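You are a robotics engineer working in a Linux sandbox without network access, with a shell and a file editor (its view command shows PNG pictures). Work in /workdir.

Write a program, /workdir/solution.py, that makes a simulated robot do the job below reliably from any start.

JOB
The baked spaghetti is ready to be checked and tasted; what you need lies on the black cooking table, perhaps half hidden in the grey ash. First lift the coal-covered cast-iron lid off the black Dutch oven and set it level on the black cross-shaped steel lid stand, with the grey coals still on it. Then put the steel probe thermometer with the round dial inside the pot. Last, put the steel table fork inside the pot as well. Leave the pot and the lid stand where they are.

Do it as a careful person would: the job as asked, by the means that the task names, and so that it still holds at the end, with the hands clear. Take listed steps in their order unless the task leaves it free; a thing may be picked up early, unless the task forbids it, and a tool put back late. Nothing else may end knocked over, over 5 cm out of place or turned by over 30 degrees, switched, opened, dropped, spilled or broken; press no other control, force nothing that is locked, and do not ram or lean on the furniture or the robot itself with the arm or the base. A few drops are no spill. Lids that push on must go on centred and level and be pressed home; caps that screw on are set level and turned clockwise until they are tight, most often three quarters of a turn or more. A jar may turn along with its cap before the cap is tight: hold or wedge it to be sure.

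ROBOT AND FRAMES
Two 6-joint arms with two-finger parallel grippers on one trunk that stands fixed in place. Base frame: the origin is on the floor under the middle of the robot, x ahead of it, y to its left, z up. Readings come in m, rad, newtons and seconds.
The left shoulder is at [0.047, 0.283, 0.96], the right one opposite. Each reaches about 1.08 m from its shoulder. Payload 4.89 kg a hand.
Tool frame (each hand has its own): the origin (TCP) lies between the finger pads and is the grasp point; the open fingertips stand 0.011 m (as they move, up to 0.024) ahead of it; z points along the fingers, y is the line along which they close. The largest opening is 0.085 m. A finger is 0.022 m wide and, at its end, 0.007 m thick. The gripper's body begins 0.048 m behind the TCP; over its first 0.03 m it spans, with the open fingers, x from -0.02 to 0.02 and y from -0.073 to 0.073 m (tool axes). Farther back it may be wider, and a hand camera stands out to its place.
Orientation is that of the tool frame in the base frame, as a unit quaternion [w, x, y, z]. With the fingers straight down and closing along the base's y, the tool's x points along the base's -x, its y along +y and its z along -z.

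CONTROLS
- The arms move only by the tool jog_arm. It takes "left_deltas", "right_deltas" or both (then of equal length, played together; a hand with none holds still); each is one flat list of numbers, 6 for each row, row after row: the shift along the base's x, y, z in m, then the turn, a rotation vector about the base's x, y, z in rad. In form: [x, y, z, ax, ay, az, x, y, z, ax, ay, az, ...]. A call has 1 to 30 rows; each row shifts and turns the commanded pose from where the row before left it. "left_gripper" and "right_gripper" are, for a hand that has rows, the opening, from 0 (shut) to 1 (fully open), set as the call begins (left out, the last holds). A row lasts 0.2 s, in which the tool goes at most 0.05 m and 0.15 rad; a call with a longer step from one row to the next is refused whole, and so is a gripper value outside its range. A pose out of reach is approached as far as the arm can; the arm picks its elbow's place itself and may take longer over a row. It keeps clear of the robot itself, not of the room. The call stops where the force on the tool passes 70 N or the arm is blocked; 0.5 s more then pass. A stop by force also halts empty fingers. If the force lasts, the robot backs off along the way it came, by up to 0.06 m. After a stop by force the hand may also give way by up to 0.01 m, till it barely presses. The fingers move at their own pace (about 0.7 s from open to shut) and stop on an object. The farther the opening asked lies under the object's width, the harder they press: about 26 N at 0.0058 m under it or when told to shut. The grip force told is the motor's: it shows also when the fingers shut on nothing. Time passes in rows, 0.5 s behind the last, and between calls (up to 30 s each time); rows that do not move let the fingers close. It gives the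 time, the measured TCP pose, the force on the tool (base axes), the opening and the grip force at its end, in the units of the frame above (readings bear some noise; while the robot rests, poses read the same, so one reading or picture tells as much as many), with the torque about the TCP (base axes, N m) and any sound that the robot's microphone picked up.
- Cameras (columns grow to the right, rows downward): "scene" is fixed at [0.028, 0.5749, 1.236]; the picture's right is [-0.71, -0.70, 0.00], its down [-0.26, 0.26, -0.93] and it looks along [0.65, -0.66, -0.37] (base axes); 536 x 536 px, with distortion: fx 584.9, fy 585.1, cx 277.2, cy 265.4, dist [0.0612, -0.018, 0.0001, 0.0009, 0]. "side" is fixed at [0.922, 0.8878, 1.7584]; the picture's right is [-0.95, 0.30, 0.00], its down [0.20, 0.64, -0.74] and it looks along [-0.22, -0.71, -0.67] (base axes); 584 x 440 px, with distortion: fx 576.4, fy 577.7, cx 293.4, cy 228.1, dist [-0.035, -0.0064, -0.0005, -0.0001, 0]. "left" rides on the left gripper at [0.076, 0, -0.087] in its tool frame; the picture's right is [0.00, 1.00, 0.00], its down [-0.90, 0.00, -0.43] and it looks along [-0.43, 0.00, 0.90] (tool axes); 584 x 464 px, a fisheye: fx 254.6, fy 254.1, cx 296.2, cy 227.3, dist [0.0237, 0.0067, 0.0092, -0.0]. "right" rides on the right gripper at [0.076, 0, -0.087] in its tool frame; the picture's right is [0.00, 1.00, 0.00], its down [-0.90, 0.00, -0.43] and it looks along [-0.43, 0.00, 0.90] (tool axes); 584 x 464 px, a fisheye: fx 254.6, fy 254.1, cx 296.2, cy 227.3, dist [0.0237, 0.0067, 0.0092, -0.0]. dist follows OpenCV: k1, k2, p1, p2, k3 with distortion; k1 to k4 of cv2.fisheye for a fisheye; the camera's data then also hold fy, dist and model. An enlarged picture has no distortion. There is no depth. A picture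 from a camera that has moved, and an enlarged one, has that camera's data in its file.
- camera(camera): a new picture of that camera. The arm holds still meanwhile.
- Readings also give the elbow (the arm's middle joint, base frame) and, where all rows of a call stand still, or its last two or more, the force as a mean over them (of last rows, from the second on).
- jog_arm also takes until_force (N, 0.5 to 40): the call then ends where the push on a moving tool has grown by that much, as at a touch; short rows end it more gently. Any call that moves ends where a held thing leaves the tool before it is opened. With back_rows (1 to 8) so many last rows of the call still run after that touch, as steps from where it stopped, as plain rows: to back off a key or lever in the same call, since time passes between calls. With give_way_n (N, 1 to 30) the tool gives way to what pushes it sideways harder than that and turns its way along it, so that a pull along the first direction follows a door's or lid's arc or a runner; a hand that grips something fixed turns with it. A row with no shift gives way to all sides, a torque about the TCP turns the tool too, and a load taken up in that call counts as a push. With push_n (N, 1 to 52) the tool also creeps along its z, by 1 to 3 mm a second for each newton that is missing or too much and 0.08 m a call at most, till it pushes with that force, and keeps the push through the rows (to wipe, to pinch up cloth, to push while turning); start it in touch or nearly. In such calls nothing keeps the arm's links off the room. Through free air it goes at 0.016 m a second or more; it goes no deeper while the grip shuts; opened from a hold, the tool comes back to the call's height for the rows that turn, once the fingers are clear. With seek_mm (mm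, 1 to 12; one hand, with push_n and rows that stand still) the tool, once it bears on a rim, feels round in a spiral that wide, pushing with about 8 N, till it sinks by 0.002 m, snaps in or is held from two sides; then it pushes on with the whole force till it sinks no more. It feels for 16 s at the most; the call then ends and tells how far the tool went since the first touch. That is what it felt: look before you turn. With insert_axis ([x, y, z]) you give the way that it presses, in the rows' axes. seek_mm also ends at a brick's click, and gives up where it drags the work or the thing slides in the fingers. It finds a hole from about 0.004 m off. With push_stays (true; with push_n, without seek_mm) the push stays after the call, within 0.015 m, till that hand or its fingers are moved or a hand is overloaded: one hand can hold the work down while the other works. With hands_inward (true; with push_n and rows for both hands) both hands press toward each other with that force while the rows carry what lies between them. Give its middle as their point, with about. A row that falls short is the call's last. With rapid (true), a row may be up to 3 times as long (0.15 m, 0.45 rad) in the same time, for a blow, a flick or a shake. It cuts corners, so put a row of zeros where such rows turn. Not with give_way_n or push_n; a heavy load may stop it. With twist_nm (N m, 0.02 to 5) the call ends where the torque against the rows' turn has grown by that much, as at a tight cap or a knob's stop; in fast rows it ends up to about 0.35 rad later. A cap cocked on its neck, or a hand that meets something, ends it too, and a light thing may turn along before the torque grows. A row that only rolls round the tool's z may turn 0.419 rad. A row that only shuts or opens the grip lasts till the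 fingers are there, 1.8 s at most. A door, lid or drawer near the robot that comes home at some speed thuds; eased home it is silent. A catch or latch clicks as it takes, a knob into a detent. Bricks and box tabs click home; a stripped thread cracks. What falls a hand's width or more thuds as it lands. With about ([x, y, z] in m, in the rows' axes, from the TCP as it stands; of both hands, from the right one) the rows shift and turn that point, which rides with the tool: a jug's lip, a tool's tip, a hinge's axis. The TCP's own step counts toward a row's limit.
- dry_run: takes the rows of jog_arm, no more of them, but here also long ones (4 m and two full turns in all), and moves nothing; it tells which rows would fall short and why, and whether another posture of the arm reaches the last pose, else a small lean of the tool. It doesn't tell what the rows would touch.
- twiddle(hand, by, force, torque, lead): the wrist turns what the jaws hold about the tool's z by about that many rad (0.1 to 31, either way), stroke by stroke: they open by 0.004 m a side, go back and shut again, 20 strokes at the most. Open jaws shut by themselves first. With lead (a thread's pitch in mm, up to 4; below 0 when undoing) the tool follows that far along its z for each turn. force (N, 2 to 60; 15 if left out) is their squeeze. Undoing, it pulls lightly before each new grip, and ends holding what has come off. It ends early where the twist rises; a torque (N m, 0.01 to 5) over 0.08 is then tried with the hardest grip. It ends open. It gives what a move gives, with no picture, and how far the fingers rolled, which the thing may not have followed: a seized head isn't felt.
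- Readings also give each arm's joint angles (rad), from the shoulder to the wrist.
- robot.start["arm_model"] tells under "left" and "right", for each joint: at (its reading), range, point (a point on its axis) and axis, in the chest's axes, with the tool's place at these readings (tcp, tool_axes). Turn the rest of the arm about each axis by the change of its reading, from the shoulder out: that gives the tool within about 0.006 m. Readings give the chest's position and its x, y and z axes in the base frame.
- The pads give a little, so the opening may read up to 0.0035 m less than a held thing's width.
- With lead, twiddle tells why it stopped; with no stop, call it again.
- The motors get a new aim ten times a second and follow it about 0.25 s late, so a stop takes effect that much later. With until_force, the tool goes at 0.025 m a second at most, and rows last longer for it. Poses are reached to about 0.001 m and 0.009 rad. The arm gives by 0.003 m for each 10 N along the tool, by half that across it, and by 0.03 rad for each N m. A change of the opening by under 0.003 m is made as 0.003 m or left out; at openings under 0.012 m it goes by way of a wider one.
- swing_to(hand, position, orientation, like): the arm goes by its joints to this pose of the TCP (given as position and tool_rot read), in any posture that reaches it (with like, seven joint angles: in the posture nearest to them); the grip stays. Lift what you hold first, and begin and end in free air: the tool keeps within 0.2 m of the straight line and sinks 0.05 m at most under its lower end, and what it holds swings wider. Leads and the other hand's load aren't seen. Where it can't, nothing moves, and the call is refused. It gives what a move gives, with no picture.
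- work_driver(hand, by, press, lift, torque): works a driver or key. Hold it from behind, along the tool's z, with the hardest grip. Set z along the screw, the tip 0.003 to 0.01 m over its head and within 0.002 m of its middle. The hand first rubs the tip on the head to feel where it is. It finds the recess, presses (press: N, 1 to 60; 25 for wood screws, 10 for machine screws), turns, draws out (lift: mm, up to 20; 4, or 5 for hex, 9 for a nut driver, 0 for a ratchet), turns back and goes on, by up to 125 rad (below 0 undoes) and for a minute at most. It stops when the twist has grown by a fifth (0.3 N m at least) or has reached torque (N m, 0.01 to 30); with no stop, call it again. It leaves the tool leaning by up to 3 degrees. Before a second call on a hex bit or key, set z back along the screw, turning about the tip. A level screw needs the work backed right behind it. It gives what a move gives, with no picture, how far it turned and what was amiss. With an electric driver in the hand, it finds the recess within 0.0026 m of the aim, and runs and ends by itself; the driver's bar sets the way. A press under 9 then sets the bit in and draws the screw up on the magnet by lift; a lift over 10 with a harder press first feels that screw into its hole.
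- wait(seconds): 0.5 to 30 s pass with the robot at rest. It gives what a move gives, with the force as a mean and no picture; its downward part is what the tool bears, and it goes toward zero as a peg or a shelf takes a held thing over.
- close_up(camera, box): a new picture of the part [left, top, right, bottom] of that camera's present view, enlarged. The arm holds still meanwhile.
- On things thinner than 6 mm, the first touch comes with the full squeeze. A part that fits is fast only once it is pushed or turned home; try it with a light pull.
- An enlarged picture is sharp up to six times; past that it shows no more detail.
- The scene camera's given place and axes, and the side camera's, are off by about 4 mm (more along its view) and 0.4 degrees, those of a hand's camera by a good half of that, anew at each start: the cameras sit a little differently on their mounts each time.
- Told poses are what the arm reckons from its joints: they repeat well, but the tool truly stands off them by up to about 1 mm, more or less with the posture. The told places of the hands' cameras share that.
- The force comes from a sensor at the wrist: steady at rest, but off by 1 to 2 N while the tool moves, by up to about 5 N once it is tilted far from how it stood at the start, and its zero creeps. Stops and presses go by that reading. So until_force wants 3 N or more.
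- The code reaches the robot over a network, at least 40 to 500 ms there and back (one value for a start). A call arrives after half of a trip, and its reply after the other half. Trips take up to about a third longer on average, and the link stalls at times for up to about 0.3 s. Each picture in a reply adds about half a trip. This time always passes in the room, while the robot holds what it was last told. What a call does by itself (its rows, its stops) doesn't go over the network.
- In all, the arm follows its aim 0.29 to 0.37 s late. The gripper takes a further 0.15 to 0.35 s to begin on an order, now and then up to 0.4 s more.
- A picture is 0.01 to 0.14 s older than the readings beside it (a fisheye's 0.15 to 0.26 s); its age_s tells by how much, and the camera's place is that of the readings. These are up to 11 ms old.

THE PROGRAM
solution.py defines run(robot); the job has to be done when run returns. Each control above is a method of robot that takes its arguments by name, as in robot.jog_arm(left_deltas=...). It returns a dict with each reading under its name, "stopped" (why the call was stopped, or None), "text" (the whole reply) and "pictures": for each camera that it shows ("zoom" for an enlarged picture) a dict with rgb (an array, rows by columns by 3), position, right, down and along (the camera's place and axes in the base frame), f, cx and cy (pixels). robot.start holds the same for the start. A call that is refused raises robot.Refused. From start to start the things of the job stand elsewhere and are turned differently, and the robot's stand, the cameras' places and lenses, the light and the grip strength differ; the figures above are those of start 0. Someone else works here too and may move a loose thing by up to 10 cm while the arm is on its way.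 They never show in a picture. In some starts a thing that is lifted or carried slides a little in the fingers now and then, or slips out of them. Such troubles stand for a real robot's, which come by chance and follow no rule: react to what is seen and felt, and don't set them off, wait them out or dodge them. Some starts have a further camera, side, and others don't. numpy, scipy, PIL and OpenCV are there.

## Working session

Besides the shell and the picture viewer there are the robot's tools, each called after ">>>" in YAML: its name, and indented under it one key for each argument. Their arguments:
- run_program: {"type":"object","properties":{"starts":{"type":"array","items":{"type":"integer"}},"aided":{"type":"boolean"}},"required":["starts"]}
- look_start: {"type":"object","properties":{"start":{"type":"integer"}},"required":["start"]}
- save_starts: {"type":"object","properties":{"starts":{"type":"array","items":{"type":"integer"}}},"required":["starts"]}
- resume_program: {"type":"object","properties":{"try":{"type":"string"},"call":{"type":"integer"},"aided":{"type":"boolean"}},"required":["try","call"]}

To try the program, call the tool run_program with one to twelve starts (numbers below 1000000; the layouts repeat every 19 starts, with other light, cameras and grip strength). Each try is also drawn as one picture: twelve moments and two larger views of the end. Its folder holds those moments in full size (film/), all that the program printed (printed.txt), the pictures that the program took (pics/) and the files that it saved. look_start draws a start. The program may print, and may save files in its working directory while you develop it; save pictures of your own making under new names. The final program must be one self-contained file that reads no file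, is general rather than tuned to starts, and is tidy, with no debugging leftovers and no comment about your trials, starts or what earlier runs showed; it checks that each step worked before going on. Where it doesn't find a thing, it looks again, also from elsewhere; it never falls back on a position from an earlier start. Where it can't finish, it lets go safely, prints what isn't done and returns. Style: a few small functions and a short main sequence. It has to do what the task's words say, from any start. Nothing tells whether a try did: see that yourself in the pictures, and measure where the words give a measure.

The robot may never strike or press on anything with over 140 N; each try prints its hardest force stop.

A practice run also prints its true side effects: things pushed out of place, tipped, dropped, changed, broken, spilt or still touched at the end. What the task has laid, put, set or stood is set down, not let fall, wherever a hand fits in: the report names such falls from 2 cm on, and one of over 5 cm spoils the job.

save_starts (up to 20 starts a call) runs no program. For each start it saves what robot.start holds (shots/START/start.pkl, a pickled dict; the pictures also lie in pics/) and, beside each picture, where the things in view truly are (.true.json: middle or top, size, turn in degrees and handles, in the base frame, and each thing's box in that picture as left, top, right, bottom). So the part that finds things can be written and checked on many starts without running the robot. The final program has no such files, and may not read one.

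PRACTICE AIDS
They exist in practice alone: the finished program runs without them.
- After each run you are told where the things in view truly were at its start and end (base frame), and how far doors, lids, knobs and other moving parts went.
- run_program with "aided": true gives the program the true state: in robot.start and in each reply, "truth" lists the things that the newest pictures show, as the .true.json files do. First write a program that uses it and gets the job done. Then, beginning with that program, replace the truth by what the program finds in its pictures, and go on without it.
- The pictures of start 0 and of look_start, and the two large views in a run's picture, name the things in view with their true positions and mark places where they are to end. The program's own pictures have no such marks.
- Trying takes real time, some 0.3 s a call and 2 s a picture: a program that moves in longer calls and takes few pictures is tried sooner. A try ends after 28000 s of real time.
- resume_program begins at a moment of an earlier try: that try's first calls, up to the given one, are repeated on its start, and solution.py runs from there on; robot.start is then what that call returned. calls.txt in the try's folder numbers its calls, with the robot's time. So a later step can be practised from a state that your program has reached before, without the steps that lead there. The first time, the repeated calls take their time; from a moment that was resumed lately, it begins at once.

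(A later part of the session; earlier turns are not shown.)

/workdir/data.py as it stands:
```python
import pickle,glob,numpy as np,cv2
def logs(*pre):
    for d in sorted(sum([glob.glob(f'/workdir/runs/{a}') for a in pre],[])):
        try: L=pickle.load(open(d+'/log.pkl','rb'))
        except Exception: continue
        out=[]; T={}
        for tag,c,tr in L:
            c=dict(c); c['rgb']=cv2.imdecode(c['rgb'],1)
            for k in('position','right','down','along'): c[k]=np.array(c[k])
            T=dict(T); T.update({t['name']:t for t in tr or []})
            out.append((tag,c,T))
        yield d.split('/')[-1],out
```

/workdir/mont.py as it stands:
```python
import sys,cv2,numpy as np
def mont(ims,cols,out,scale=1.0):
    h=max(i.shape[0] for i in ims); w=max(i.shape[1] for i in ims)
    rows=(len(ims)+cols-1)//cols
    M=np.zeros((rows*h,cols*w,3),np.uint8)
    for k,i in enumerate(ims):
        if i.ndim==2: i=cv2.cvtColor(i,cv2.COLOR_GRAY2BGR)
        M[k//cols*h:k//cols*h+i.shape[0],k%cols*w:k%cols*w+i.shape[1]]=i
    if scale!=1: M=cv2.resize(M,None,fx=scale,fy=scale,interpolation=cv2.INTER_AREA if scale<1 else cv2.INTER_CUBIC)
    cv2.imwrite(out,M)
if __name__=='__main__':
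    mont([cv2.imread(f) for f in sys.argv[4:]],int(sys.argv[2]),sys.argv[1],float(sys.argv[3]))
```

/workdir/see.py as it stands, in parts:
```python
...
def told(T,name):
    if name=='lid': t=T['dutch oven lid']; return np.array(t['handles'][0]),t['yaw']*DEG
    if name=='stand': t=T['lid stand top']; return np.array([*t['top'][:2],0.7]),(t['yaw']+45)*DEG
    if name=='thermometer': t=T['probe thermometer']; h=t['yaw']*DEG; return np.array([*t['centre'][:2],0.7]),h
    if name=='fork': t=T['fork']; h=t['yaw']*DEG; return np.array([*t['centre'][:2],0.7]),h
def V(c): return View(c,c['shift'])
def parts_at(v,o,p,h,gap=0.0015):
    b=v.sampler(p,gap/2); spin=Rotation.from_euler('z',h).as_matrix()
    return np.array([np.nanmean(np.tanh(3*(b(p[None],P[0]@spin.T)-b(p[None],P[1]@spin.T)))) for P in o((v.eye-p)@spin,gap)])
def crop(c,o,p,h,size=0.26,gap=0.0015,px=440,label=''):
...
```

```bash
cd /workdir && for d in 007_start0 008_start26 009_start19 010_start19 014_start0; do echo "--- $d"; diff <(cat base.py) runs/$d/solution.py | grep '^>' | tail -12 | cut -c1-170; cut -c1-170 runs/$d/printed.txt | tail -34; done
```

```text
--- 007_start0
>     R.go(h+[0,0,0.05],verbose=False); R.go(h+[0,0,0.05]-0.025*n,grip=0,still=4,verbose=False); R.go(h+[0,0,-0.003]-0.025*n,verbose=False)
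>     drag(R,n)
>     print('side')
>     R.go(h+[0,0,0.05]-0.025*n,verbose=False); R.go(R=rz(yaw-np.pi/2)*DOWN,verbose=False); R.go(h+[0,0,-0.003]-0.025*n,verbose=False)
>     drag(R,n)
>     print('backdrive')
>     R.go(h+[0,0,0.06],verbose=False); R.go(R=Rg,grip=0.3,verbose=False); R.go(h+[0,0,0.005],verbose=False); R.go(grip=0,still=6)
>     for k in range(5): R.go(R.p+0.002*n,still=2)
>     R.go(h+[0,0,0.005],verbose=False); R.go(grip=0.3,still=4,verbose=False); R.go(h+[0,0,0.2],verbose=False)
>     R.go([0.6,-0.75,1.1],DOWN,grip=1,verbose=False)
>     c=robot.camera(camera='right')['pictures']['right']
>     zoom(robot,'right',c,[0.65,-1.0,0.75],90)
pad
pressed [-12.   -1.1   1.2] 0.0281
[ 0.7928 -0.1782  0.8832] e [-3.5 -0.  -2.9] f [-13.   -0.7  -5.4] tq [-0.07 -0.08  0.03] gap 0.0281 gf 6.1 
[ 0.7924 -0.1786  0.8869] e [-3.9 -0.4 -3.2] f [-11.3   0.9  -5.5] tq [-0.12 -0.13  0.02] gap 0.0277 gf 4.8 
[ 0.7928 -0.1784  0.8905] e [-3.5 -0.2 -3.6] f [-12.7  -1.1  -6.3] tq [-0.05 -0.06  0.04] gap 0.0277 gf 5.7 
back
pressed [-15.2  -1.4   2.3] 0.0
[ 0.7659 -0.1796  0.8853] e [-3.9 -0.1 -3.8] f [-14.1  -1.2  -3.8] tq [-0.05  0.    0.01] gap 0.0 gf 20.4 
[ 0.7658 -0.1793  0.8885] e [-4.   0.2 -4.6] f [-12.5  -0.6  -6.6] tq [-0.03  0.07 -0.01] gap 0.0 gf 20.6 
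[ 0.7662 -0.179   0.8923] e [-3.6  0.5 -4.8] f [-11.9  -0.5  -6.3] tq [-0.05  0.16  0.  ] gap 0.0 gf 20.6 
side
pressed [-15.1  -1.7   2.2] 0.0
[ 0.7674 -0.1788  0.884 ] e [-4.  -0.1 -3.8] f [-13.3  -1.2  -5.6] tq [0.   0.06 0.  ] gap 0.0 gf 15.9 
[ 0.7676 -0.1785  0.8875] e [-3.8  0.2 -4.3] f [-12.9  -0.7  -5.8] tq [-0.03  0.06  0.  ] gap 0.0 gf 16.3 
[ 0.7676 -0.1781  0.8929] e [-3.8  0.6 -2.9] f [-9.8  0.6 -4.2] tq [ 0.01  0.11 -0.01] gap 0.0 gf 16.1 
backdrive
[ 0.7822 -0.1793  0.8923] e [ 2.2 -0.3  0.3] f [6.4 0.7 0. ] tq [-0.05 -0.11  0.13] gap 0.0096 gf 25.2 
[ 0.7823 -0.1793  0.8923] e [ 0.3 -0.3  0.3] f [-0.3  0.   0.1] tq [-0.06 -0.09  0.08] gap 0.0096 gf 25.4 
[ 0.7823 -0.1793  0.8923] e [-1.7 -0.4  0.3] f [-5.6 -0.6  0. ] tq [-0.02 -0.07  0.08] gap 0.0096 gf 25.6 
[ 0.7831 -0.1789  0.8924] e [-2.9 -0.   0.4] f [-11.2  -1.4   1.3] tq [-0.02  0.03  0.1 ] gap 0.0096 gf 25.2 
[ 0.7833 -0.1789  0.8924] e [-4.7 -0.   0.4] f [-15.1  -1.7   1.2] tq [-0.03  0.05  0.1 ] gap 0.0096 gf 25.2 
[ 0.7834 -0.1789  0.8924] e [-6.6 -0.1  0.4] f [-23.8  -2.4   3. ] tq [-0.08  0.11  0.08] gap 0.0096 gf 25.6 
--- 008_start26
>     c=robot.camera(camera='right')['pictures']['right']
>     zoom(robot,'right',c,h,70)
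>     zoom(robot,'scene',s['pictures']['scene'],h,50)
>     for k in range(7):
>         o=R.go(R.p+[0,0,0.005],still=3)
>     o=robot.camera(camera='scene'); print(truth(o,'dutch oven lid'))
>     c=robot.camera(camera='right')['pictures']['right']
>     zoom(robot,'right',c,R.mp-0.02*z,70)
>     zoom(robot,'scene',s['pictures']['scene'],h+[0,0,0.03],50)
>     R.go(g,step=0.005,verbose=False,until_force=40)
>     R.go(grip=0.2,still=4,verbose=False)
>     R.go(R.p-0.06*z,verbose=False)
[ 0.7308 -0.3565  0.9108] e [-0.  -0.4  0.5] f [ 1.7 -0.2 -2.7] tq [-0.01 -0.08 -0.01] gap 0.0208 gf 0.0 
[ 0.756  -0.3572  0.8873] e [ 0.  -0.2  1.3] f [ 1.5 -0.2 -2.7] tq [-0.02 -0.11  0.  ] gap 0.0208 gf 0.1 
[ 0.7561 -0.357   0.8863] e [0.1 0.  0.3] f [ 1.4 -0.1 -2.3] tq [-0.02 -0.09 -0.02] gap 0.0147 gf 0.0 
[ 0.7667 -0.3584  0.8784] e [-10.9  -0.6  13.2] f [ 2.5 -0.9  0.5] tq [0.  0.1 0. ] gap 0.0147 gf 0.1 hand): the force on the tool change
s 0.036806797149534
[ 0.7669 -0.3579  0.8762] e [ 0.2  0.5 -2.2] f [ 5.  -0.1 -2.5] tq [ 0.09  0.01 -0.17] gap 0.0145 gf 23.6 
[ 0.7669 -0.3579  0.8762] e [ 0.2  0.5 -7.2] f [  6.2  -0.1 -11.9] tq [ 0.12 -0.07 -0.11] gap 0.0145 gf 23.3 
[ 0.7667 -0.3579  0.8763] e [  0.    0.5 -12.1] f [  3.9   2.  -21.3] tq [ 0.06 -0.22 -0.17] gap 0.0141 gf 24.2 
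[ 0.7684 -0.3581  0.8805] e [  1.7   0.3 -12.9] f [  0.4   1.1 -38.8] tq [ 0.   -0.48 -0.08] gap 0.0115 gf 29.2 
[ 0.7663 -0.3582  0.8961] e [-0.4  0.2 -2.3] f [  1.8  -0.2 -39.1] tq [-0.05 -0.47 -0.03] gap 0.0115 gf 28.9 
[ 0.7666 -0.3581  0.902 ] e [-0.1  0.3 -1.4] f [  1.9  -0.6 -39.3] tq [ 0.   -0.46  0.01] gap 0.0115 gf 29.1 
[ 0.7666 -0.3581  0.9068] e [-0.1  0.3 -1.6] f [  2.   -0.1 -39.3] tq [-0.05 -0.45 -0.04] gap 0.0115 gf 29.3 
[ 0.7665 -0.3579  0.911 ] e [-0.2  0.5 -2.4] f [  1.7   0.1 -38.8] tq [-0.07 -0.44 -0.06] gap 0.0115 gf 28.8 
{'name': 'dutch oven lid', 'centre': [0.757, -0.357, 0.896], 'size': [0.337, 0.337, 0.06], 'yaw': -91.0, 'tilt': 1, 'foot_top_z': [0.863, 0.93], 'handles': [[0.757, -0.35
--- 009_start19
>     for k in range(6):
>         turn(R,edge,ax*0.05,3,still=2)
>     def rel():
>         hh=tl(robot); print('bar in tool',R.mR.inv().apply(hh-R.mp))
>     rel()
>     zoom(robot,'scene',s['pictures']['scene'],h,110)
>     for k in range(2): R.go(R.p+[0,0,0.015],step=0.005,still=3)
>     rel()
>     zoom(robot,'scene',s['pictures']['scene'],h,110)
>     c=robot.camera(camera='right')['pictures']['right']
>     for k in range(6):
>         turn(R,R.p-0.035*y,-ax*0.05,3,still=2); rel()
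[ 0.8024 -0.1779  0.9121] e [-0.6  0.7  0.4] phi 58.9 f [ 0.6  3.  -1.5] tq [-0.23 -0.17 -0.34] gap 0.0852 gf 0.1 
[ 0.802  -0.1777  0.9127] e [-0.1  0.9  0.2] phi 60.9 f [ 1.3  3.6 -1.8] tq [-0.24 -0.17 -0.41] gap 0.0852 gf 0.1 
[ 0.8008 -0.1776  0.9133] e [-0.4  1.   0.1] phi 62.8 f [ 1.   3.3 -1.3] tq [-0.24 -0.15 -0.4 ] gap 0.0852 gf 0.1 
[ 0.8005 -0.1776  0.9152] e [0.2 1.  1.2] phi 64.0 f [2.8 3.7 1.5] tq [-0.26  0.16 -0.46] gap 0.0852 gf 0.5 
[ 0.7991 -0.1775  0.916 ] e [ 2.6  1.2 -6.6] phi 64.4 f [ 12.2   7.4 -10.3] tq [-0.8   2.16 -0.88] gap 0.0855 gf 0.0 
[ 0.7961 -0.1776  0.9224] e [ 3.9  1.2 -8.7] phi 66.6 f [ 15.5   7.7 -15.4] tq [-0.73  1.85 -0.48] gap 0.0855 gf 0.7 
[ 0.7918 -0.1774  0.9308] e [ 4.2  1.5 -8.5] phi 69.3 f [ 15.4   7.5 -15.7] tq [-0.64  1.73 -0.54] gap 0.0855 gf 0.2 
[ 0.7869 -0.1781  0.9393] e [ 4.4  0.9 -8. ] phi 72.2 f [ 15.7   7.8 -14.9] tq [-0.65  1.67 -0.65] gap 0.0855 gf 1.3 
[ 0.7814 -0.1782  0.9482] e [ 4.4  0.9 -6.9] phi 75.3 f [ 16.1   6.  -14.5] tq [-0.69  1.53 -0.58] gap 0.0855 gf 0.8 
[ 0.7762 -0.1788  0.9552] e [ 5.   0.4 -7.3] phi 77.9 f [ 15.9   4.4 -13.4] tq [-0.56  1.76 -0.65] gap 0.0855 gf 0.6 
LID [0.769, -0.181, 0.899] 92.0 13 [[0.764, -0.181, 0.922]]
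bar in tool [ 0.0016  0.035  -0.005 ]
[ 0.7732 -0.178   0.9692] e [ 2.   1.2 -8.3] f [  1.7   4.9 -38.6] tq [-0.08 -0.41 -0.67] gap 0.0855 gf 0.3 
[ 0.773  -0.1777  0.9837] e [ 1.8  1.5 -8.8] f [  1.2   4.7 -39.6] tq [-0.07 -0.55 -0.67] gap 0.0855 gf 0.4 
LID [0.77, -0.179, 0.927] 92.0 17 [[0.763, -0.18, 0.95]]
bar in tool [ 0.0022  0.0348 -0.0051]
[ 0.7745 -0.1781  0.9834] e [ 1.9  1.  -8.1] phi 79.0 f [  1.9   4.4 -38. ] tq [-0.11 -0.43 -0.61] gap 0.0855 gf 0.7 
LID [0.769, -0.179, 0.927] 92.0 15 [[0.763, -0.18, 0.95]]
bar in tool [ 0.0018  0.035  -0.005 ]
[ 0.7762 -0.1776  0.9825] e [ 2.2  1.5 -8. ] phi 76.4 f [  1.8   4.4 -38. ] tq [-0.15 -0.53 -0.59] gap 0.0855 gf 0.5 
LID [0.768, -0.178, 0.926] 92.0 12 [[0.763, -0.18, 0.949]]
bar in tool [ 0.0024  0.0357 -0.005 ]
[ 0.7783 -0.1778  0.9808] e [ 2.9  1.3 -8.6] phi 73.6 f [  1.5   4.3 -37.5] tq [-0.14 -0.6  -0.57] gap 0.0855 gf 0.2 
LID [0.767, -0.179, 0.925] 91.0 9 [[0.763, -0.18, 0.949]]
bar in tool [ 0.002   0.0348 -0.0057]
[ 0.7791 -0.1783  0.9797] e [ 2.3  0.8 -8.7] phi 71.2 f [  1.4   4.  -38.3] tq [-0.16 -0.79 -0.51] gap 0.0855 gf 0.3 
LID [0.766, -0.179, 0.924] 91.0 7 [[0.763, -0.18, 0.948]]
bar in tool [ 0.0015  0.0352 -0.005 ]
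[ 0.7808 -0.1775  0.9786] e [ 2.6  1.5 -8.7] phi 68.6 f [  1.8   4.3 -37.8] tq [-0.22 -0.82 -0.56] gap 0.0855 gf 0.8 
LID [0.765, -0.179, 0.924] 91.0 5 [[0.763, -0.18, 0.948]]
bar in tool [ 0.0024  0.035  -0.0054]
[ 0.783  -0.1778  0.9778] e [ 3.4  1.2 -8.5] phi 65.9 f [  0.8   4.  -37.7] tq [-0.23 -0.95 -0.49] gap 0.0855 gf 0.4 
LID [0.764, -0.179, 0.924] 91.0 3 [[0.764, -0.18, 0.948]]
bar in tool [ 0.002   0.035  -0.0052]
--- 010_start19
>     f0=R.f.copy()
>     for k in range(8):
>         turn(R,h,ax*0.05,2,still=2)
>         if np.linalg.norm(R.f-f0)>6: break
>     c=robot.camera(camera='right')['pictures']['right']
>     zoom(robot,'scene',s['pictures']['scene'],h,60)
>     def rel():
>         hh=tl(robot); print('bar',(R.mR.inv().apply(hh-R.mp)*1000).round(1))
>     R.go(R.p+[0,0,0.018],step=0.003,still=3); rel()
>     zoom(robot,'scene',s['pictures']['scene'],h,60)
>     for k in range(7):
>         turn(R,R.p-0.035*y-(S-0.011)*z,-ax*0.05,3,still=2); rel()
[ 0.7793 -0.1798  0.9264] e [-0.9 -0.8 -0.6] f [ 0.6  3.5 -1.3] tq [-0.26 -0.15 -0.4 ] gap 0.0852 gf 0.0 
[ 0.8178 -0.178   0.9025] e [-0.6  0.3 -0.6] f [ 0.9  3.5 -1.7] tq [-0.28 -0.17 -0.39] gap 0.0852 gf 0.1 
[ 0.8175 -0.178   0.9039] e [-0.   0.3 -1.1] phi 60.9 f [ 1.1  3.5 -2.1] tq [-0.27 -0.23 -0.43] gap 0.0852 gf 0.0 
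[ 0.8162 -0.1777  0.9061] e [-0.4  0.7 -0.8] phi 63.9 f [ 0.9  4.3 -2. ] tq [-0.29 -0.23 -0.54] gap 0.0852 gf 0.0 
[ 0.8149 -0.1777  0.9076] e [-0.6  0.7 -1.1] phi 66.6 f [ 1.4  4.3 -2.2] tq [-0.23 -0.24 -0.54] gap 0.0852 gf 0.1 
[ 0.8138 -0.1784  0.91  ] e [-0.6 -0.  -0.4] phi 69.4 f [ 1.2  4.2 -1.8] tq [-0.21 -0.2  -0.53] gap 0.0852 gf 0.0 
[ 0.8124 -0.1782  0.9111] e [-0.8  0.2 -1. ] phi 72.3 f [ 1.7  4.  -2.7] tq [-0.17 -0.32 -0.53] gap 0.0852 gf 0.2 
[ 0.8114 -0.1779  0.9129] e [-0.5  0.5 -0.8] phi 75.2 f [ 1.7  4.6 -2.6] tq [-0.18 -0.33 -0.63] gap 0.0852 gf 0.2 
[ 0.81   -0.1779  0.9144] e [-0.5  0.6 -0.9] phi 78.2 f [ 2.1  4.3 -2.9] tq [-0.13 -0.38 -0.6 ] gap 0.0852 gf 0.0 
[ 0.8086 -0.1785  0.916 ] e [-0.5 -0.  -0.8] phi 81.0 f [ 1.6  4.9 -2.3] tq [-0.11 -0.33 -0.67] gap 0.0852 gf 0.1 
[ 0.8105 -0.1782  0.9256] e [ 1.4  0.3 -9.2] f [  2.    5.1 -38.5] tq [-0.08 -1.38 -0.72] gap 0.0855 gf 1.0 
LID [0.783, -0.179, 0.87] 91.0 1 bar [  0.3  35.  -23. ]
[ 0.811  -0.1784  0.9236] e [ 1.1  0.1 -9.2] phi 79.4 f [  1.3   4.6 -38. ] tq [-0.11 -1.4  -0.64] gap 0.0855 gf 0.7 
LID [0.781, -0.179, 0.87] 91.0 2 bar [  1.   34.4 -23.1]
[ 0.8119 -0.1782  0.9211] e [ 1.2  0.3 -9.8] phi 76.9 f [  1.4   5.  -37.8] tq [-0.16 -1.43 -0.65] gap 0.0855 gf 0.5 
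LID [0.781, -0.179, 0.868] 91.0 2 bar [  0.4  35.4 -23.5]
[ 0.8135 -0.178   0.9189] e [  2.    0.5 -10. ] phi 74.1 f [  0.6   4.2 -38.3] tq [-0.12 -1.55 -0.53] gap 0.0855 gf 0.1 
LID [0.78, -0.18, 0.868] 91.0 2 bar [  1.5  34.8 -23.9]
[ 0.8143 -0.1783  0.9169] e [  2.    0.1 -10. ] phi 71.5 f [  1.3   4.2 -37.6] tq [-0.2  -1.52 -0.57] gap 0.0855 gf 1.1 
LID [0.78, -0.179, 0.868] 91.0 2 bar [  0.2  35.5 -24.3]
[ 0.8156 -0.1785  0.9145] e [  2.5  -0.1 -10.5] phi 68.4 f [  1.3   4.1 -37.5] tq [-0.21 -1.57 -0.52] gap 0.0855 gf 0.7 
LID [0.779, -0.179, 0.867] 91.0 1 bar [  1.   34.9 -24.5]
[ 0.8168 -0.1783  0.9128] e [  2.9   0.1 -10.2] phi 65.9 f [  1.7   2.7 -37.7] tq [-0.28 -1.63 -0.45] gap 0.0855 gf 0.4 
LID [0.779, -0.179, 0.867] 91.0 1 bar [  0.1  34.9 -24.7]
[ 0.8175 -0.1781  0.9106] e [  2.8   0.3 -10.4] phi 63.2 f [  1.7   3.3 -35.8] tq [-0.17 -1.61 -0.39] gap 0.0855 gf 0.6 
LID [0.778, -0.179, 0.867] 91.0 1 bar [  0.2  34.9 -25.5]
--- 014_start0
>         pot = bar - BAR_ON_POT * UP
>         stand = find_stand(arms, pot[2])
>         rings = [post(pot, np.inf)]
>         lid = move_lid(arms, bar, yaw, stand, rings + THERMOMETER.rings(*told(THERMOMETER, pot[2])) + FORK.rings(*told(FORK, pot[2])))
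>         rings += [post(lid - 0.008 * UP, LID_RADIUS), (pot + POT_RIM * UP, POT_INSIDE, POT_OUTSIDE)]
>         laid = []
>         for thing in (THERMOMETER, FORK):
>             laid += put_in_pot(arms, thing, pot, lid, rings, laid)
>         for arm in arms:
>             arm.park()
>     finally:
>         pickle.dump(LOG, open('log.pkl', 'wb'))
plan probe thermometer 0.01781967270830017 left [0. 0.] [-0.045  0.062  0.126] -90.0
 90.1 swing r [ 0.42 -0.5   1.22] e [-0.  0.  0.] f [0.5 0.  0.1] g 0.0851 
 92.7 swing l [ 0.57  -0.009  0.966] e [-0. -1. -0.] f [-0.1  0.  -0.3] g 0.0851 
 95.9 move l [ 0.57  -0.008  0.806] e [-0.  0.  0.] f [ 0.4 -0.9 -0.4] g 0.0851 
 99.1 move l [ 0.57  -0.008  0.756] e [0. 0. 0.] f [-0.4 -0.5  0.3] g 0.0851 
102.0 move l [ 0.571 -0.007  0.748] e [ 1.  1. 22.] f [ 0.2 -0.5  1.2] g 0.0851 eft hand): the force on the tool changed by as much as was asked; the commanded pose now l
103.7 move l [ 0.57  -0.008  0.75 ] e [-1. -1. -0.] f [-0.1  0.  -0.7] g 0.0851 
106.8 grip l [ 0.571 -0.009  0.753] e [-0. -1.  3.] f [-1.2  0.5  6.6] g 0.0505 
109.2 move l [ 0.57  -0.008  0.798] e [  -1.   -0. -119.] f [-0.7  0.   0. ] g 0.0 ft hand): the held thing left the tool; the commanded pose is now the measured one
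114.3 move l [ 0.735 -0.116  0.916] e [ 0.  1. -1.] f [-0.2 -0.8 -0.2] g 0.0 
122.3 move l [ 0.735 -0.116  0.843] e [ 0.  1. -0.] f [-0.7 -0.5 -0.3] g 0.0 
125.6 move l [ 0.736 -0.117  0.804] e [ 1.  0. 46.] f [ 0.2  0.  -0.2] g 0.0 eft hand): the force on the tool changed by as much as was asked; the commanded pose now l
129.2 grip l [ 0.736 -0.117  0.804] e [0. 0. 0.] f [ 0.3 -0.4  0.1] g 0.0805 
134.0 move l [ 0.736 -0.117  1.018] e [1. 0. 0.] f [ 0.4 -0.3 -0.5] g 0.0805 
136.3 swing l [ 0.759 -0.161  1.059] e [-0.  0. -1.] f [ 0.4  0.3 -0.6] g 0.0805 
140.7 swing l [0.571 0.315 0.98 ] e [-1.  0.  0.] f [ 1.3  0.1 -0.5] g 0.0805 
145.6 swing l [0.558 0.263 0.98 ] e [-0.  0.  0.] f [ 0.4  0.4 -1.1] g 0.0805 
plan fork -0.027231249802685133 left [0. 0.] [-0.06  -0.029  0.106] 65.0
148.2 swing l [0.551 0.224 0.963] e [-0.  0. -0.] f [ 0.5  0.3 -0.3] g 0.0805 
151.4 move l [0.55  0.225 0.803] e [-2.  1.  0.] f [-5.5  2.6  3.4] g 0.0393 
153.8 move l [0.549 0.225 0.794] e [-2.  1. 41.] f [-5.3 -0.6  3.3] g 0.0396 ft hand): the force on the tool passed its limit at 70 N (the readings are from after the 
156.0 move l [0.549 0.225 0.794] e [-2.  1. 49.] f [-2.3  1.3  1.6] g 0.0399 ft hand): the force on the tool changed by as much as was asked; the commanded pose now li
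157.6 move l [0.55  0.225 0.796] e [ 1.  0. -0.] f [-0.2 -0.6 -0.2] g 0.0373 
160.8 grip l [0.55  0.225 0.796] e [ 1.  0. -0.] f [ 0.  -0.7 -0.5] g 0.0 
165.0 move l [0.55  0.225 0.914] e [ 1. -0. -0.] f [ 0.4  0.  -0.3] g 0.0 
172.0 move l [ 0.706 -0.171  0.913] e [ 1.  0. -1.] f [ 0.  -0.1 -0.3] g 0.0 
173.9 move l [ 0.716 -0.201  0.913] e [-3.  7. -1.] f [ 0.3 -0.6 -0.1] g 0.0 
182.0 move l [ 0.717 -0.201  0.839] e [-3.  8. -1.] f [-0.4 -0.5 -0.1] g 0.0 
189.0 move l [ 0.717 -0.201  0.754] e [-3.  7. -1.] f [-0.2 -0.3 -0.8] g 0.0 
191.0 move l [ 0.717 -0.201  0.753] e [-3.  7. -1.] f [-0.1 -0.2 -0.3] g 0.0 
194.3 grip l [ 0.717 -0.201  0.753] e [-3.  7. -1.] f [ 0.3  0.  -0.1] g 0.0307 
198.1 move l [ 0.715 -0.199  0.929] e [ -5.   9. -85.] f [-0.3 -1.3 -0.3] g 0.0307 
201.3 swing l [ 0.759 -0.162  1.06 ] e [ 0. -0.  0.] f [ 0.9  0.4 -1.5] g 0.0307 
205.2 swing l [0.42 0.5  1.22] e [-0.  0. -0.] f [-0.3  0.  -0.3] g 0.0307 
```

```bash
cd /workdir && for d in 011_start7 013_start0 013_start13; do echo "--- $d"; tail -22 runs/$d/solution.py | cut -c1-170; cut -c1-170 runs/$d/printed.txt | tail -22; done 2>&1 | head -120; ls runs | sed -n 1,40p | tr '\n' ' '; cat e11.py | tail -16
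```

```text
--- 011_start7
    L.go(h+[-0.05,0.25,0.12],rx(-0.9)*rz(-np.pi/2)*DOWN,verbose=False)
    th=np.radians(52)
    Rg=rz(H)*ry(-th)*rz(np.pi/2)*DOWN
    z=Rg.apply([0,0,1]); y=Rg.apply([0,1,0]); y=y*np.sign(y[2]); fw=rz(H).apply([1,0,0]); ax=rz(H).apply([0,-1,0])
    S=0.036
    g=h+0.034*y+(S-0.011)*z
    R.go(g-0.07*z+[0,0,0.03],Rg,grip=1,verbose=False)
    R.go(g-(S+0.01)*z,step=0.02,still=3)
    def pic():
        c=robot.camera(camera='left')['pictures']['left']; zoom(robot,'left',c,h-0.03*fw,90)
    R.go(g,step=0.004,until_force=6,still=2)
    pic()
    f0=R.f.copy()
    for k in range(10):
        turn(R,h,ax*0.05,2,still=2)
        if k%2: pic()
        if np.linalg.norm(R.f-f0)>14: break
    pic()
    def rel():
        hh=tl(robot); print('bar',(R.mR.inv().apply(hh-R.mp)*1000).round(1))
    R.go(R.p+[0,0,0.025],step=0.003,still=3); rel()
    pic()
[ 0.7611 -0.3561  0.9275] e [0.7 1.1 0.8] f [-0.2 -4.1  2.2] tq [0.35 0.26 0.47] gap 0.0851 gf 0.0 
[ 0.7967 -0.3575  0.8986] e [0.1 0.9 0.2] f [ 0.5 -3.8  3.2] tq [0.33 0.45 0.43] gap 0.0851 gf 0.0 
[ 0.7966 -0.3575  0.9008] e [0.6 0.9 0.4] phi 54.8 f [ 0.3 -3.9  3.1] tq [0.31 0.43 0.45] gap 0.0851 gf 0.0 
[ 0.7964 -0.3575  0.9027] e [1.1 0.9 0.3] phi 57.5 f [ 0.7 -3.9  2.1] tq [0.29 0.36 0.47] gap 0.0851 gf 0.0 
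[ 0.7955 -0.3571  0.9044] e [1.1 1.2 0.1] phi 60.9 f [ 1.  -3.9  2.1] tq [0.27 0.39 0.49] gap 0.0851 gf 0.2 
[ 0.7942 -0.3578  0.9062] e [ 0.7  0.5 -0. ] phi 63.4 f [ 1.2 -4.7  2.7] tq [0.3  0.46 0.59] gap 0.0851 gf 0.1 
[ 0.7935 -0.357   0.9083] e [1.  1.3 0.2] phi 66.2 f [ 1.8 -4.6  3.4] tq [0.25 0.45 0.56] gap 0.0851 gf 0.0 
[ 0.7922 -0.3575  0.9103] e [0.8 0.7 0.4] phi 69.1 f [ 1.7 -4.2  4. ] tq [0.19 0.58 0.53] gap 0.0851 gf 0.0 
[ 0.7903 -0.3577  0.9119] e [0.1 0.5 0.3] phi 72.0 f [ 1.1 -3.8  2.9] tq [0.17 0.5  0.52] gap 0.0851 gf 0.1 
[ 0.79   -0.3573  0.9138] e [1.  0.9 0.5] phi 74.9 f [ 1.2 -4.5  3.7] tq [0.17 0.6  0.61] gap 0.0851 gf 0.0 
[ 0.7881 -0.3575  0.9154] e [0.5 0.6 0.5] phi 77.5 f [ 0.9 -5.1  3.5] tq [0.15 0.56 0.71] gap 0.0851 gf 0.1 
[ 0.7864 -0.3573  0.9168] e [0.2 0.8 0.3] phi 80.4 f [ 0.7 -5.2  3.6] tq [0.12 0.57 0.73] gap 0.0851 gf 0.0 
[ 0.7883 -0.3575  0.934 ] e [ 2.1  0.6 -7.5] f [  1.5  -4.8 -32.3] tq [ 0.08 -0.49  0.69] gap 0.0855 gf 1.3 
LID [0.759, -0.357, 0.879] -92.0 1 bar [  0.5  35.9 -24.4]
--- 013_start0
    h=np.array(lid['handles'][0]); h[2]=0.8865; yaw=np.radians(lid['yaw'])
    H=(yaw+np.pi)%np.pi-np.pi/2
    th=np.radians(57)
    Rg=rz(H)*ry(-th)*rz(np.pi/2)*DOWN
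    z=Rg.apply([0,0,1]); y=Rg.apply([0,1,0]); y=y*np.sign(y[2]); fw=rz(H).apply([1,0,0]); ax=rz(H).apply([0,-1,0])
    S=0.028
    def rel(hh=h): print('bar',(R.mR.inv().apply(hh-R.mp)*1000).round(1))
    g=h+0.032*y+(S-0.011)*z
    R.go(g-0.07*z+[0,0,0.03],Rg,grip=1,verbose=False)
    R.go(g-(S+0.01)*z,step=0.02,still=3,verbose=False)
    R.go(g,step=0.004,until_force=6,still=2)
    R.go(g+0.015*y,step=0.0008,until_force=4); rel()
    R.go(R.p-0.001*y,still=2)
    R.go(R.p+0.022*z,step=0.0008,until_force=5); rel()
    R.go(R.p-0.002*z,still=2)
    piv=R.p-0.036*y-0.028*z
    turn(R,piv,ax*np.radians(10),5,still=2)
    turn(R,piv,ax*np.radians(10),5,still=2)
    R.go(R.p+[0,0,0.035],step=0.003,still=3); hh=tl(robot); rel(hh)
    for k in range(9):
        turn(R,piv+[0,0,0.035],-ax*np.radians(8 if k==0 else 2.5),6,still=6,verbose=False); print('%.1f'%np.degrees(np.arccos(-R.mR.apply([0,0,1])[2])),R.f,end=' '); hh=t
        if R.f[2]>-20: break
[ 0.8122 -0.178   0.9046] e [0.5 0.4 0.5] f [-1.1  2.5  1.1] tq [-0.21  0.   -0.34] gap 0.0851 gf 0.1 
[ 0.8142 -0.1783  0.9072] e [-5.6  0.  -9.5] f [-1.3  2.5  0.5] tq [-0.23  0.02 -0.34] gap 0.0851 gf 0.7 and): the force on the tool changed
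bar [  0.   35.9 -17.5]
[ 0.8133 -0.1777  0.9061] e [-0.4  0.6 -0.3] f [-0.7  2.3  1. ] tq [-0.18  0.03 -0.31] gap 0.0851 gf 0.1 
[ 0.8273 -0.1783  0.898 ] e [-4.8 -0.3  3.6] f [-1.2  2.4  0.8] tq [-0.23  0.03 -0.33] gap 0.0851 gf 0.6 hand): the force on the tool change
bar [ -0.1  35.3 -33.5]
[ 0.8259 -0.1783  0.8992] e [0.3 0.  0.1] f [-0.7  2.9  0.9] tq [-0.24  0.01 -0.4 ] gap 0.0851 gf 0.1 
[ 0.8225 -0.178   0.9067] e [0.1 0.4 0.4] phi 66.9 f [-0.6  3.1  0.9] tq [-0.17  0.02 -0.46] gap 0.0851 gf 0.1 
[ 0.8179 -0.1777  0.9129] e [-0.   0.8 -0. ] phi 77.1 f [-0.8  3.3  0.9] tq [-0.12  0.03 -0.5 ] gap 0.0851 gf 0.0 
[ 0.8204 -0.1783  0.9394] e [ 2.5  0.2 -8.5] f [ -0.9   3.1 -35.3] tq [-0.04 -1.32 -0.5 ] gap 0.0855 gf 0.6 
LID [0.784, -0.179, 0.886] 91.0 1 bar [ -0.   35.9 -30. ]
71.2 [ -1.3   2.9 -34.5] LID [0.781, -0.179, 0.885] 91.0 4 bar [  0.4  36.4 -30.7]
68.9 [ -1.1   3.1 -34.3] LID [0.782, -0.179, 0.885] 91.0 5 bar [ -0.1  36.2 -30.4]
66.6 [ -0.9   2.8 -34.3] LID [0.781, -0.179, 0.885] 91.0 4 bar [ -0.2  36.  -31.2]
63.9 [ -1.2   2.7 -34.6] LID [0.782, -0.179, 0.885] 91.0 4 bar [  0.1  36.7 -31.5]
61.5 [ -0.7   2.6 -34.8] LID [0.781, -0.179, 0.885] 91.0 4 bar [  0.1  36.  -31.1]
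59.0 [ -0.8   2.5 -34.9] LID [0.781, -0.179, 0.885] 91.0 4 bar [  0.2  36.5 -31.5]
56.4 [ -0.8   2.3 -34.7] LID [0.781, -0.18, 0.885] 91.0 4 bar [ -0.1  36.1 -32.1]
53.9 [ -0.8   2.3 -35. ] LID [0.781, -0.18, 0.886] 91.0 4 bar [  0.4  36.2 -31.6]
51.8 [ -0.7   2.4 -34.6] LID [0.781, -0.179, 0.885] 91.0 4 bar [ -0.3  36.  -31.5]
--- 013_start13
    h=np.array(lid['handles'][0]); h[2]=0.8865; yaw=np.radians(lid['yaw'])
    H=(yaw+np.pi)%np.pi-np.pi/2
    th=np.radians(57)
    Rg=rz(H)*ry(-th)*rz(np.pi/2)*DOWN
    z=Rg.apply([0,0,1]); y=Rg.apply([0,1,0]); y=y*np.sign(y[2]); fw=rz(H).apply([1,0,0]); ax=rz(H).apply([0,-1,0])
    S=0.028
    def rel(hh=h): print('bar',(R.mR.inv().apply(hh-R.mp)*1000).round(1))
    g=h+0.032*y+(S-0.011)*z
    R.go(g-0.07*z+[0,0,0.03],Rg,grip=1,verbose=False)
    R.go(g-(S+0.01)*z,step=0.02,still=3,verbose=False)
    R.go(g,step=0.004,until_force=6,still=2)
    R.go(g+0.015*y,step=0.0008,until_force=4); rel()
    R.go(R.p-0.001*y,still=2)
    R.go(R.p+0.022*z,step=0.0008,until_force=5); rel()
    R.go(R.p-0.002*z,still=2)
    piv=R.p-0.036*y-0.028*z
    turn(R,piv,ax*np.radians(10),5,still=2)
    turn(R,piv,ax*np.radians(10),5,still=2)
    R.go(R.p+[0,0,0.035],step=0.003,still=3); hh=tl(robot); rel(hh)
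    for k in range(9):
        turn(R,piv+[0,0,0.035],-ax*np.radians(8 if k==0 else 2.5),6,still=6,verbose=False); print('%.1f'%np.degrees(np.arccos(-R.mR.apply([0,0,1])[2])),R.f,end=' '); hh=t
        if R.f[2]>-20: break
[ 0.6806 -0.3114  0.91  ] e [-9.1 -0.5  5.9] f [ 1.4 -2.9  3.6] tq [0.21 0.48 0.33] gap 0.0848 gf 0.0 hand): the force on the tool change
[ 0.6806 -0.3111  0.9097] e [-17.2  -0.5  -7. ] f [ 1.5 -2.5  1.5] tq [0.21 0.34 0.3 ] gap 0.0852 gf 0.0 and): the force on the tool changed
bar [-0.1 31.8 -6. ]
[ 0.6802 -0.3113  0.9096] e [ 0.1 -0.2  0.7] f [ 1.6 -3.   3.5] tq [0.18 0.49 0.34] gap 0.0852 gf 0.1 
[ 0.7    -0.3101  0.8976] e [1.5 0.4 0.7] f [ 1.4 -2.2  1.5] tq [0.18 0.34 0.28] gap 0.0852 gf 0.1 
bar [  0.5  32.2 -29.2]
[ 0.6986 -0.3107  0.8988] e [ 1.8 -0.2  0.8] f [ 1.4 -2.2  1.5] tq [0.19 0.34 0.26] gap 0.0852 gf 0.0 
[ 0.695  -0.3113  0.9052] e [ 1.4 -0.7 -0. ] phi 67.2 f [ 2.  -2.8  1.6] tq [0.15 0.37 0.38] gap 0.0852 gf 0.0 
[ 0.6904 -0.311   0.9123] e [ 1.3 -0.2  0.5] phi 77.0 f [ 2.4 -3.3  1.2] tq [0.11 0.29 0.45] gap 0.0852 gf 0.2 
[ 0.6925 -0.3116  0.9395] e [ 3.4 -0.8 -7.3] f [  2.5  -3.2 -34.2] tq [ 0.12 -0.8   0.45] gap 0.0857 gf 0.3 
LID [0.661, -0.313, 0.886] -88.0 2 bar [ -0.6  35.1 -25.1]
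71.0 [  1.8  -3.3 -33.9] LID [0.66, -0.312, 0.885] -88.0 3 bar [ -0.7  35.4 -25.3]
68.7 [  1.9  -3.2 -34.4] LID [0.66, -0.312, 0.885] -88.0 3 bar [ -0.7  35.8 -25.2]
66.1 [  1.7  -2.7 -34.1] LID [0.66, -0.312, 0.884] -88.0 3 bar [ -0.2  35.5 -25.8]
63.8 [  1.7  -2.7 -34. ] LID [0.659, -0.312, 0.884] -88.0 3 bar [ -0.3  35.3 -25.6]
61.2 [  2.   -2.7 -34.1] LID [0.659, -0.312, 0.884] -88.0 4 bar [ -0.7  35.5 -26.6]
58.4 [ -0.6  -2.6 -33.2] LID [0.664, -0.312, 0.881] -88.0 5 bar [ -1.6  36.2 -19.5]
002_start0 003_start0 004_start0 005_start7 006_start1 006_start10 006_start19 006_start2 006_start26 006_start3 006_start4 006_start5 006_start6 006_start7 006_start8 006_start9 007_start0 008_start26 009_start19 010_start19 010_start26 011_start7 012_start0 013_start0 013_start13 014_start0 015_start10 016_start10 017_start6 018_start9 019_start0 020_start1 020_start2 020_start3 020_start4 020_start5 020_start6 021_start1 021_start10 021_start11     def rel(hh=h): print('bar',(R.mR.inv().apply(hh-R.mp)*1000).round(1))
    g=h+0.032*y+(S-0.011)*z
    R.go(g-0.07*z+[0,0,0.03],Rg,grip=1,verbose=False)
    R.go(g-(S+0.01)*z,step=0.02,still=3,verbose=False)
    R.go(g,step=0.004,until_force=6,still=2)
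    R.go(g+0.015*y,step=0.0008,until_force=4); rel()
    R.go(R.p-0.001*y,still=2)
    R.go(R.p+0.022*z,step=0.0008,until_force=5); rel()
    R.go(R.p-0.002*z,still=2)
    piv=R.p-0.036*y-0.028*z
    turn(R,piv,ax*np.radians(10),5,still=2)
    turn(R,piv,ax*np.radians(10),5,still=2)
    R.go(R.p+[0,0,0.035],step=0.003,still=3); hh=tl(robot); rel(hh)
    for k in range(9):
        turn(R,piv+[0,0,0.035],-ax*np.radians(8 if k==0 else 2.5),6,still=6,verbose=False); print('%.1f'%np.degrees(np.arccos(-R.mR.apply([0,0,1])[2])),R.f,end=' '); hh=tl(robot); rel(hh)
        if R.f[2]>-20: break
```

```bash
cd /workdir && grep -A16 -m1 'plan fork right' runs/029_start99/trace.txt | cut -c1-150| head -3; grep -E 'fit 1 haft [0-9.]+ \[[^|]*$|plan fork|found fork' runs/029_start99/trace.txt runs/029_start101/trace.txt runs/029_start107/trace.txt | cut -c6-150 | head -40; python3 - <<'EOF'
from see import *
ims=[]
for name,L in logs('029_start99','029_start101','029_start107','029_start104'):
    N=[(c,T) for tag,c,T in L if tag=='near fork'][:2]
    for c,T in N:
        p,h=told(T,'fork'); ims.append(crop(c,haft_outline,p,h,size=.3,label=name[4:]))
        print(name,parts_at(V(c),haft_outline,p,h).round(2),(c['position']-p).round(3))
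while len(ims)%4: ims.append(0*ims[0])
cv2.imwrite('v.png',np.vstack([np.hstack(ims[i:i+4]) for i in range(0,len(ims),4)]))
EOF
```

```text
## plan fork right [ 20. 180.] [-0.024  0.138] [ 0.017 -0.03   0.095] -15
## plan thermometer right [-11. -90.] [0.06 0.  ] [0.03  0.052 0.095] -44
156.8 swing l [0.419 0.5   1.22 ] f [-0.2  0.2 -0.6] g 0.0852 
029_start99/trace.txt:## found fork [0.712 0.206 0.7  ] 0 ERR [2. 1. 0.] 0.0
029_start99/trace.txt:## plan fork right [ 20. 180.] [-0.024  0.138] [ 0.017 -0.03   0.095] -15
029_start99/trace.txt:## plan fork right [ 20. 180.] [-0.024  0.138] [ 0.017 -0.03   0.095] -15
029_start99/trace.txt:   fit 1 haft 0.51 [0.716 0.205 0.7  ] -1
029_start99/trace.txt:## found fork [0.71  0.205 0.7  ] 0 ERR [0. 0. 0.] 0.0
029_start99/trace.txt:## plan fork right [ 20. 180.] [-0.024  0.138] [ 0.017 -0.03   0.095] -15
029_start99/trace.txt:   fit 1 haft 0.53 [0.716 0.206 0.7  ] 0
029_start99/trace.txt:## found fork [0.711 0.205 0.7  ] 0 ERR [1. 0. 0.] 0.0
029_start99/trace.txt:## plan fork right [ 20. 180.] [-0.024  0.138] [ 0.017 -0.03   0.095] -15
029_start99/trace.txt:   fit 1 haft 0.52 [0.716 0.206 0.7  ] 0
029_start99/trace.txt:## found fork [0.711 0.204 0.7  ] -1 ERR [ 1. -1.  0.] -1.1
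029_start99/trace.txt:## plan fork right [ 20. 180.] [-0.024  0.138] [ 0.017 -0.03   0.095] -16
029_start99/trace.txt:   fit 1 haft 0.50 [0.717 0.206 0.7  ] 0
029_start99/trace.txt:## found fork [0.711 0.204 0.7  ] -1 ERR [ 1. -1.  0.] -1.1
029_start99/trace.txt:## plan fork right [ 20. 180.] [-0.024  0.138] [ 0.017 -0.03   0.095] -16
029_start99/trace.txt:   fit 1 haft 0.53 [0.716 0.205 0.7  ] -1
029_start99/trace.txt:## found fork [0.711 0.204 0.7  ] -1 ERR [ 1. -1.  0.] -1.1
029_start99/trace.txt:## plan fork right [ 20. 180.] [-0.024  0.138] [ 0.017 -0.03   0.095] -16
029_start99/trace.txt:   fit 1 haft 0.52 [0.716 0.205 0.7  ] -1
029_start99/trace.txt:## found fork [0.71  0.205 0.7  ] 0 ERR [0. 0. 0.] 0.0
029_start101/trace.txt:## found fork [0.712 0.205 0.7  ] 0 ERR [2. 0. 0.] 0.0
029_start101/trace.txt:## plan fork right [ 20. 180.] [-0.024  0.138] [0.03  0.018 0.095] -15
029_start101/trace.txt:## plan fork right [ 20. 180.] [-0.024  0.138] [0.03  0.018 0.095] -15
029_start101/trace.txt:   fit 1 haft 0.51 [0.715 0.204 0.7  ] -1
029_start101/trace.txt:## found fork [0.711 0.205 0.7  ] 0 ERR [1. 0. 0.] 0.0
029_start101/trace.txt:## plan fork right [ 20. 180.] [-0.024  0.138] [0.03  0.018 0.095] -15
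029_start101/trace.txt:   fit 1 haft 0.51 [0.715 0.206 0.7  ] 0
029_start101/trace.txt:## found fork [0.71  0.205 0.7  ] 0 ERR [0. 0. 0.] 0.0
029_start101/trace.txt:## plan fork right [ 20. 180.] [-0.024  0.138] [0.03  0.018 0.095] -15
029_start101/trace.txt:   fit 1 haft 0.50 [0.715 0.204 0.7  ] -1
029_start101/trace.txt:## found fork [0.711 0.205 0.7  ] 0 ERR [1. 0. 0.] 0.0
029_start101/trace.txt:## plan fork right [ 20. 180.] [-0.024  0.138] [0.03  0.018 0.095] -15
029_start101/trace.txt:   fit 1 haft 0.51 [0.715 0.206 0.7  ] 0
029_start101/trace.txt:## found fork [0.71  0.205 0.7  ] 0 ERR [0. 0. 0.] 0.0
029_start101/trace.txt:## plan fork right [ 20. 180.] [-0.024  0.138] [0.03  0.018 0.095] -15
029_start101/trace.txt:   fit 1 haft 0.50 [0.711 0.206 0.7  ] 0
029_start101/trace.txt:## found fork [0.71  0.205 0.7  ] 0 ERR [0. 0. 0.] 0.0
029_start101/trace.txt:## plan fork right [ 20. 180.] [-0.024  0.138] [0.03  0.018 0.095] -15
029_start101/trace.txt:   fit 1 haft 0.53 [0.715 0.204 0.7  ] -1
029_start101/trace.txt:## found fork [0.711 0.205 0.7  ] 0 ERR [1. 0. 0.] 0.0
029_start101 [-0.89 -0.89   nan -0.9  -0.94 -0.4   0.1  -0.86  0.06] [-0.042  0.     0.204]
029_start101 [-0.2   0.65   nan  0.5   0.72  0.34  0.28  0.88  0.48] [-0.042  0.07   0.284]
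029_start104 [0.96 0.97 0.99 0.99 0.99 0.95 0.63 0.99 0.48] [-0.176 -0.     0.165]
029_start107 [ 0.96  0.02  0.98  0.98  0.97  0.99  0.48  0.97 -0.29] [-0.187  0.003  0.153]
029_start99 [-0.9   0.06   nan -0.06 -0.25  0.19  0.39 -0.34  0.21] [-0.042  0.001  0.203]
029_start99 [-0.28 -0.63   nan -0.52 -0.41  0.11  0.06  0.57  0.88] [-0.042  0.07   0.283]
```

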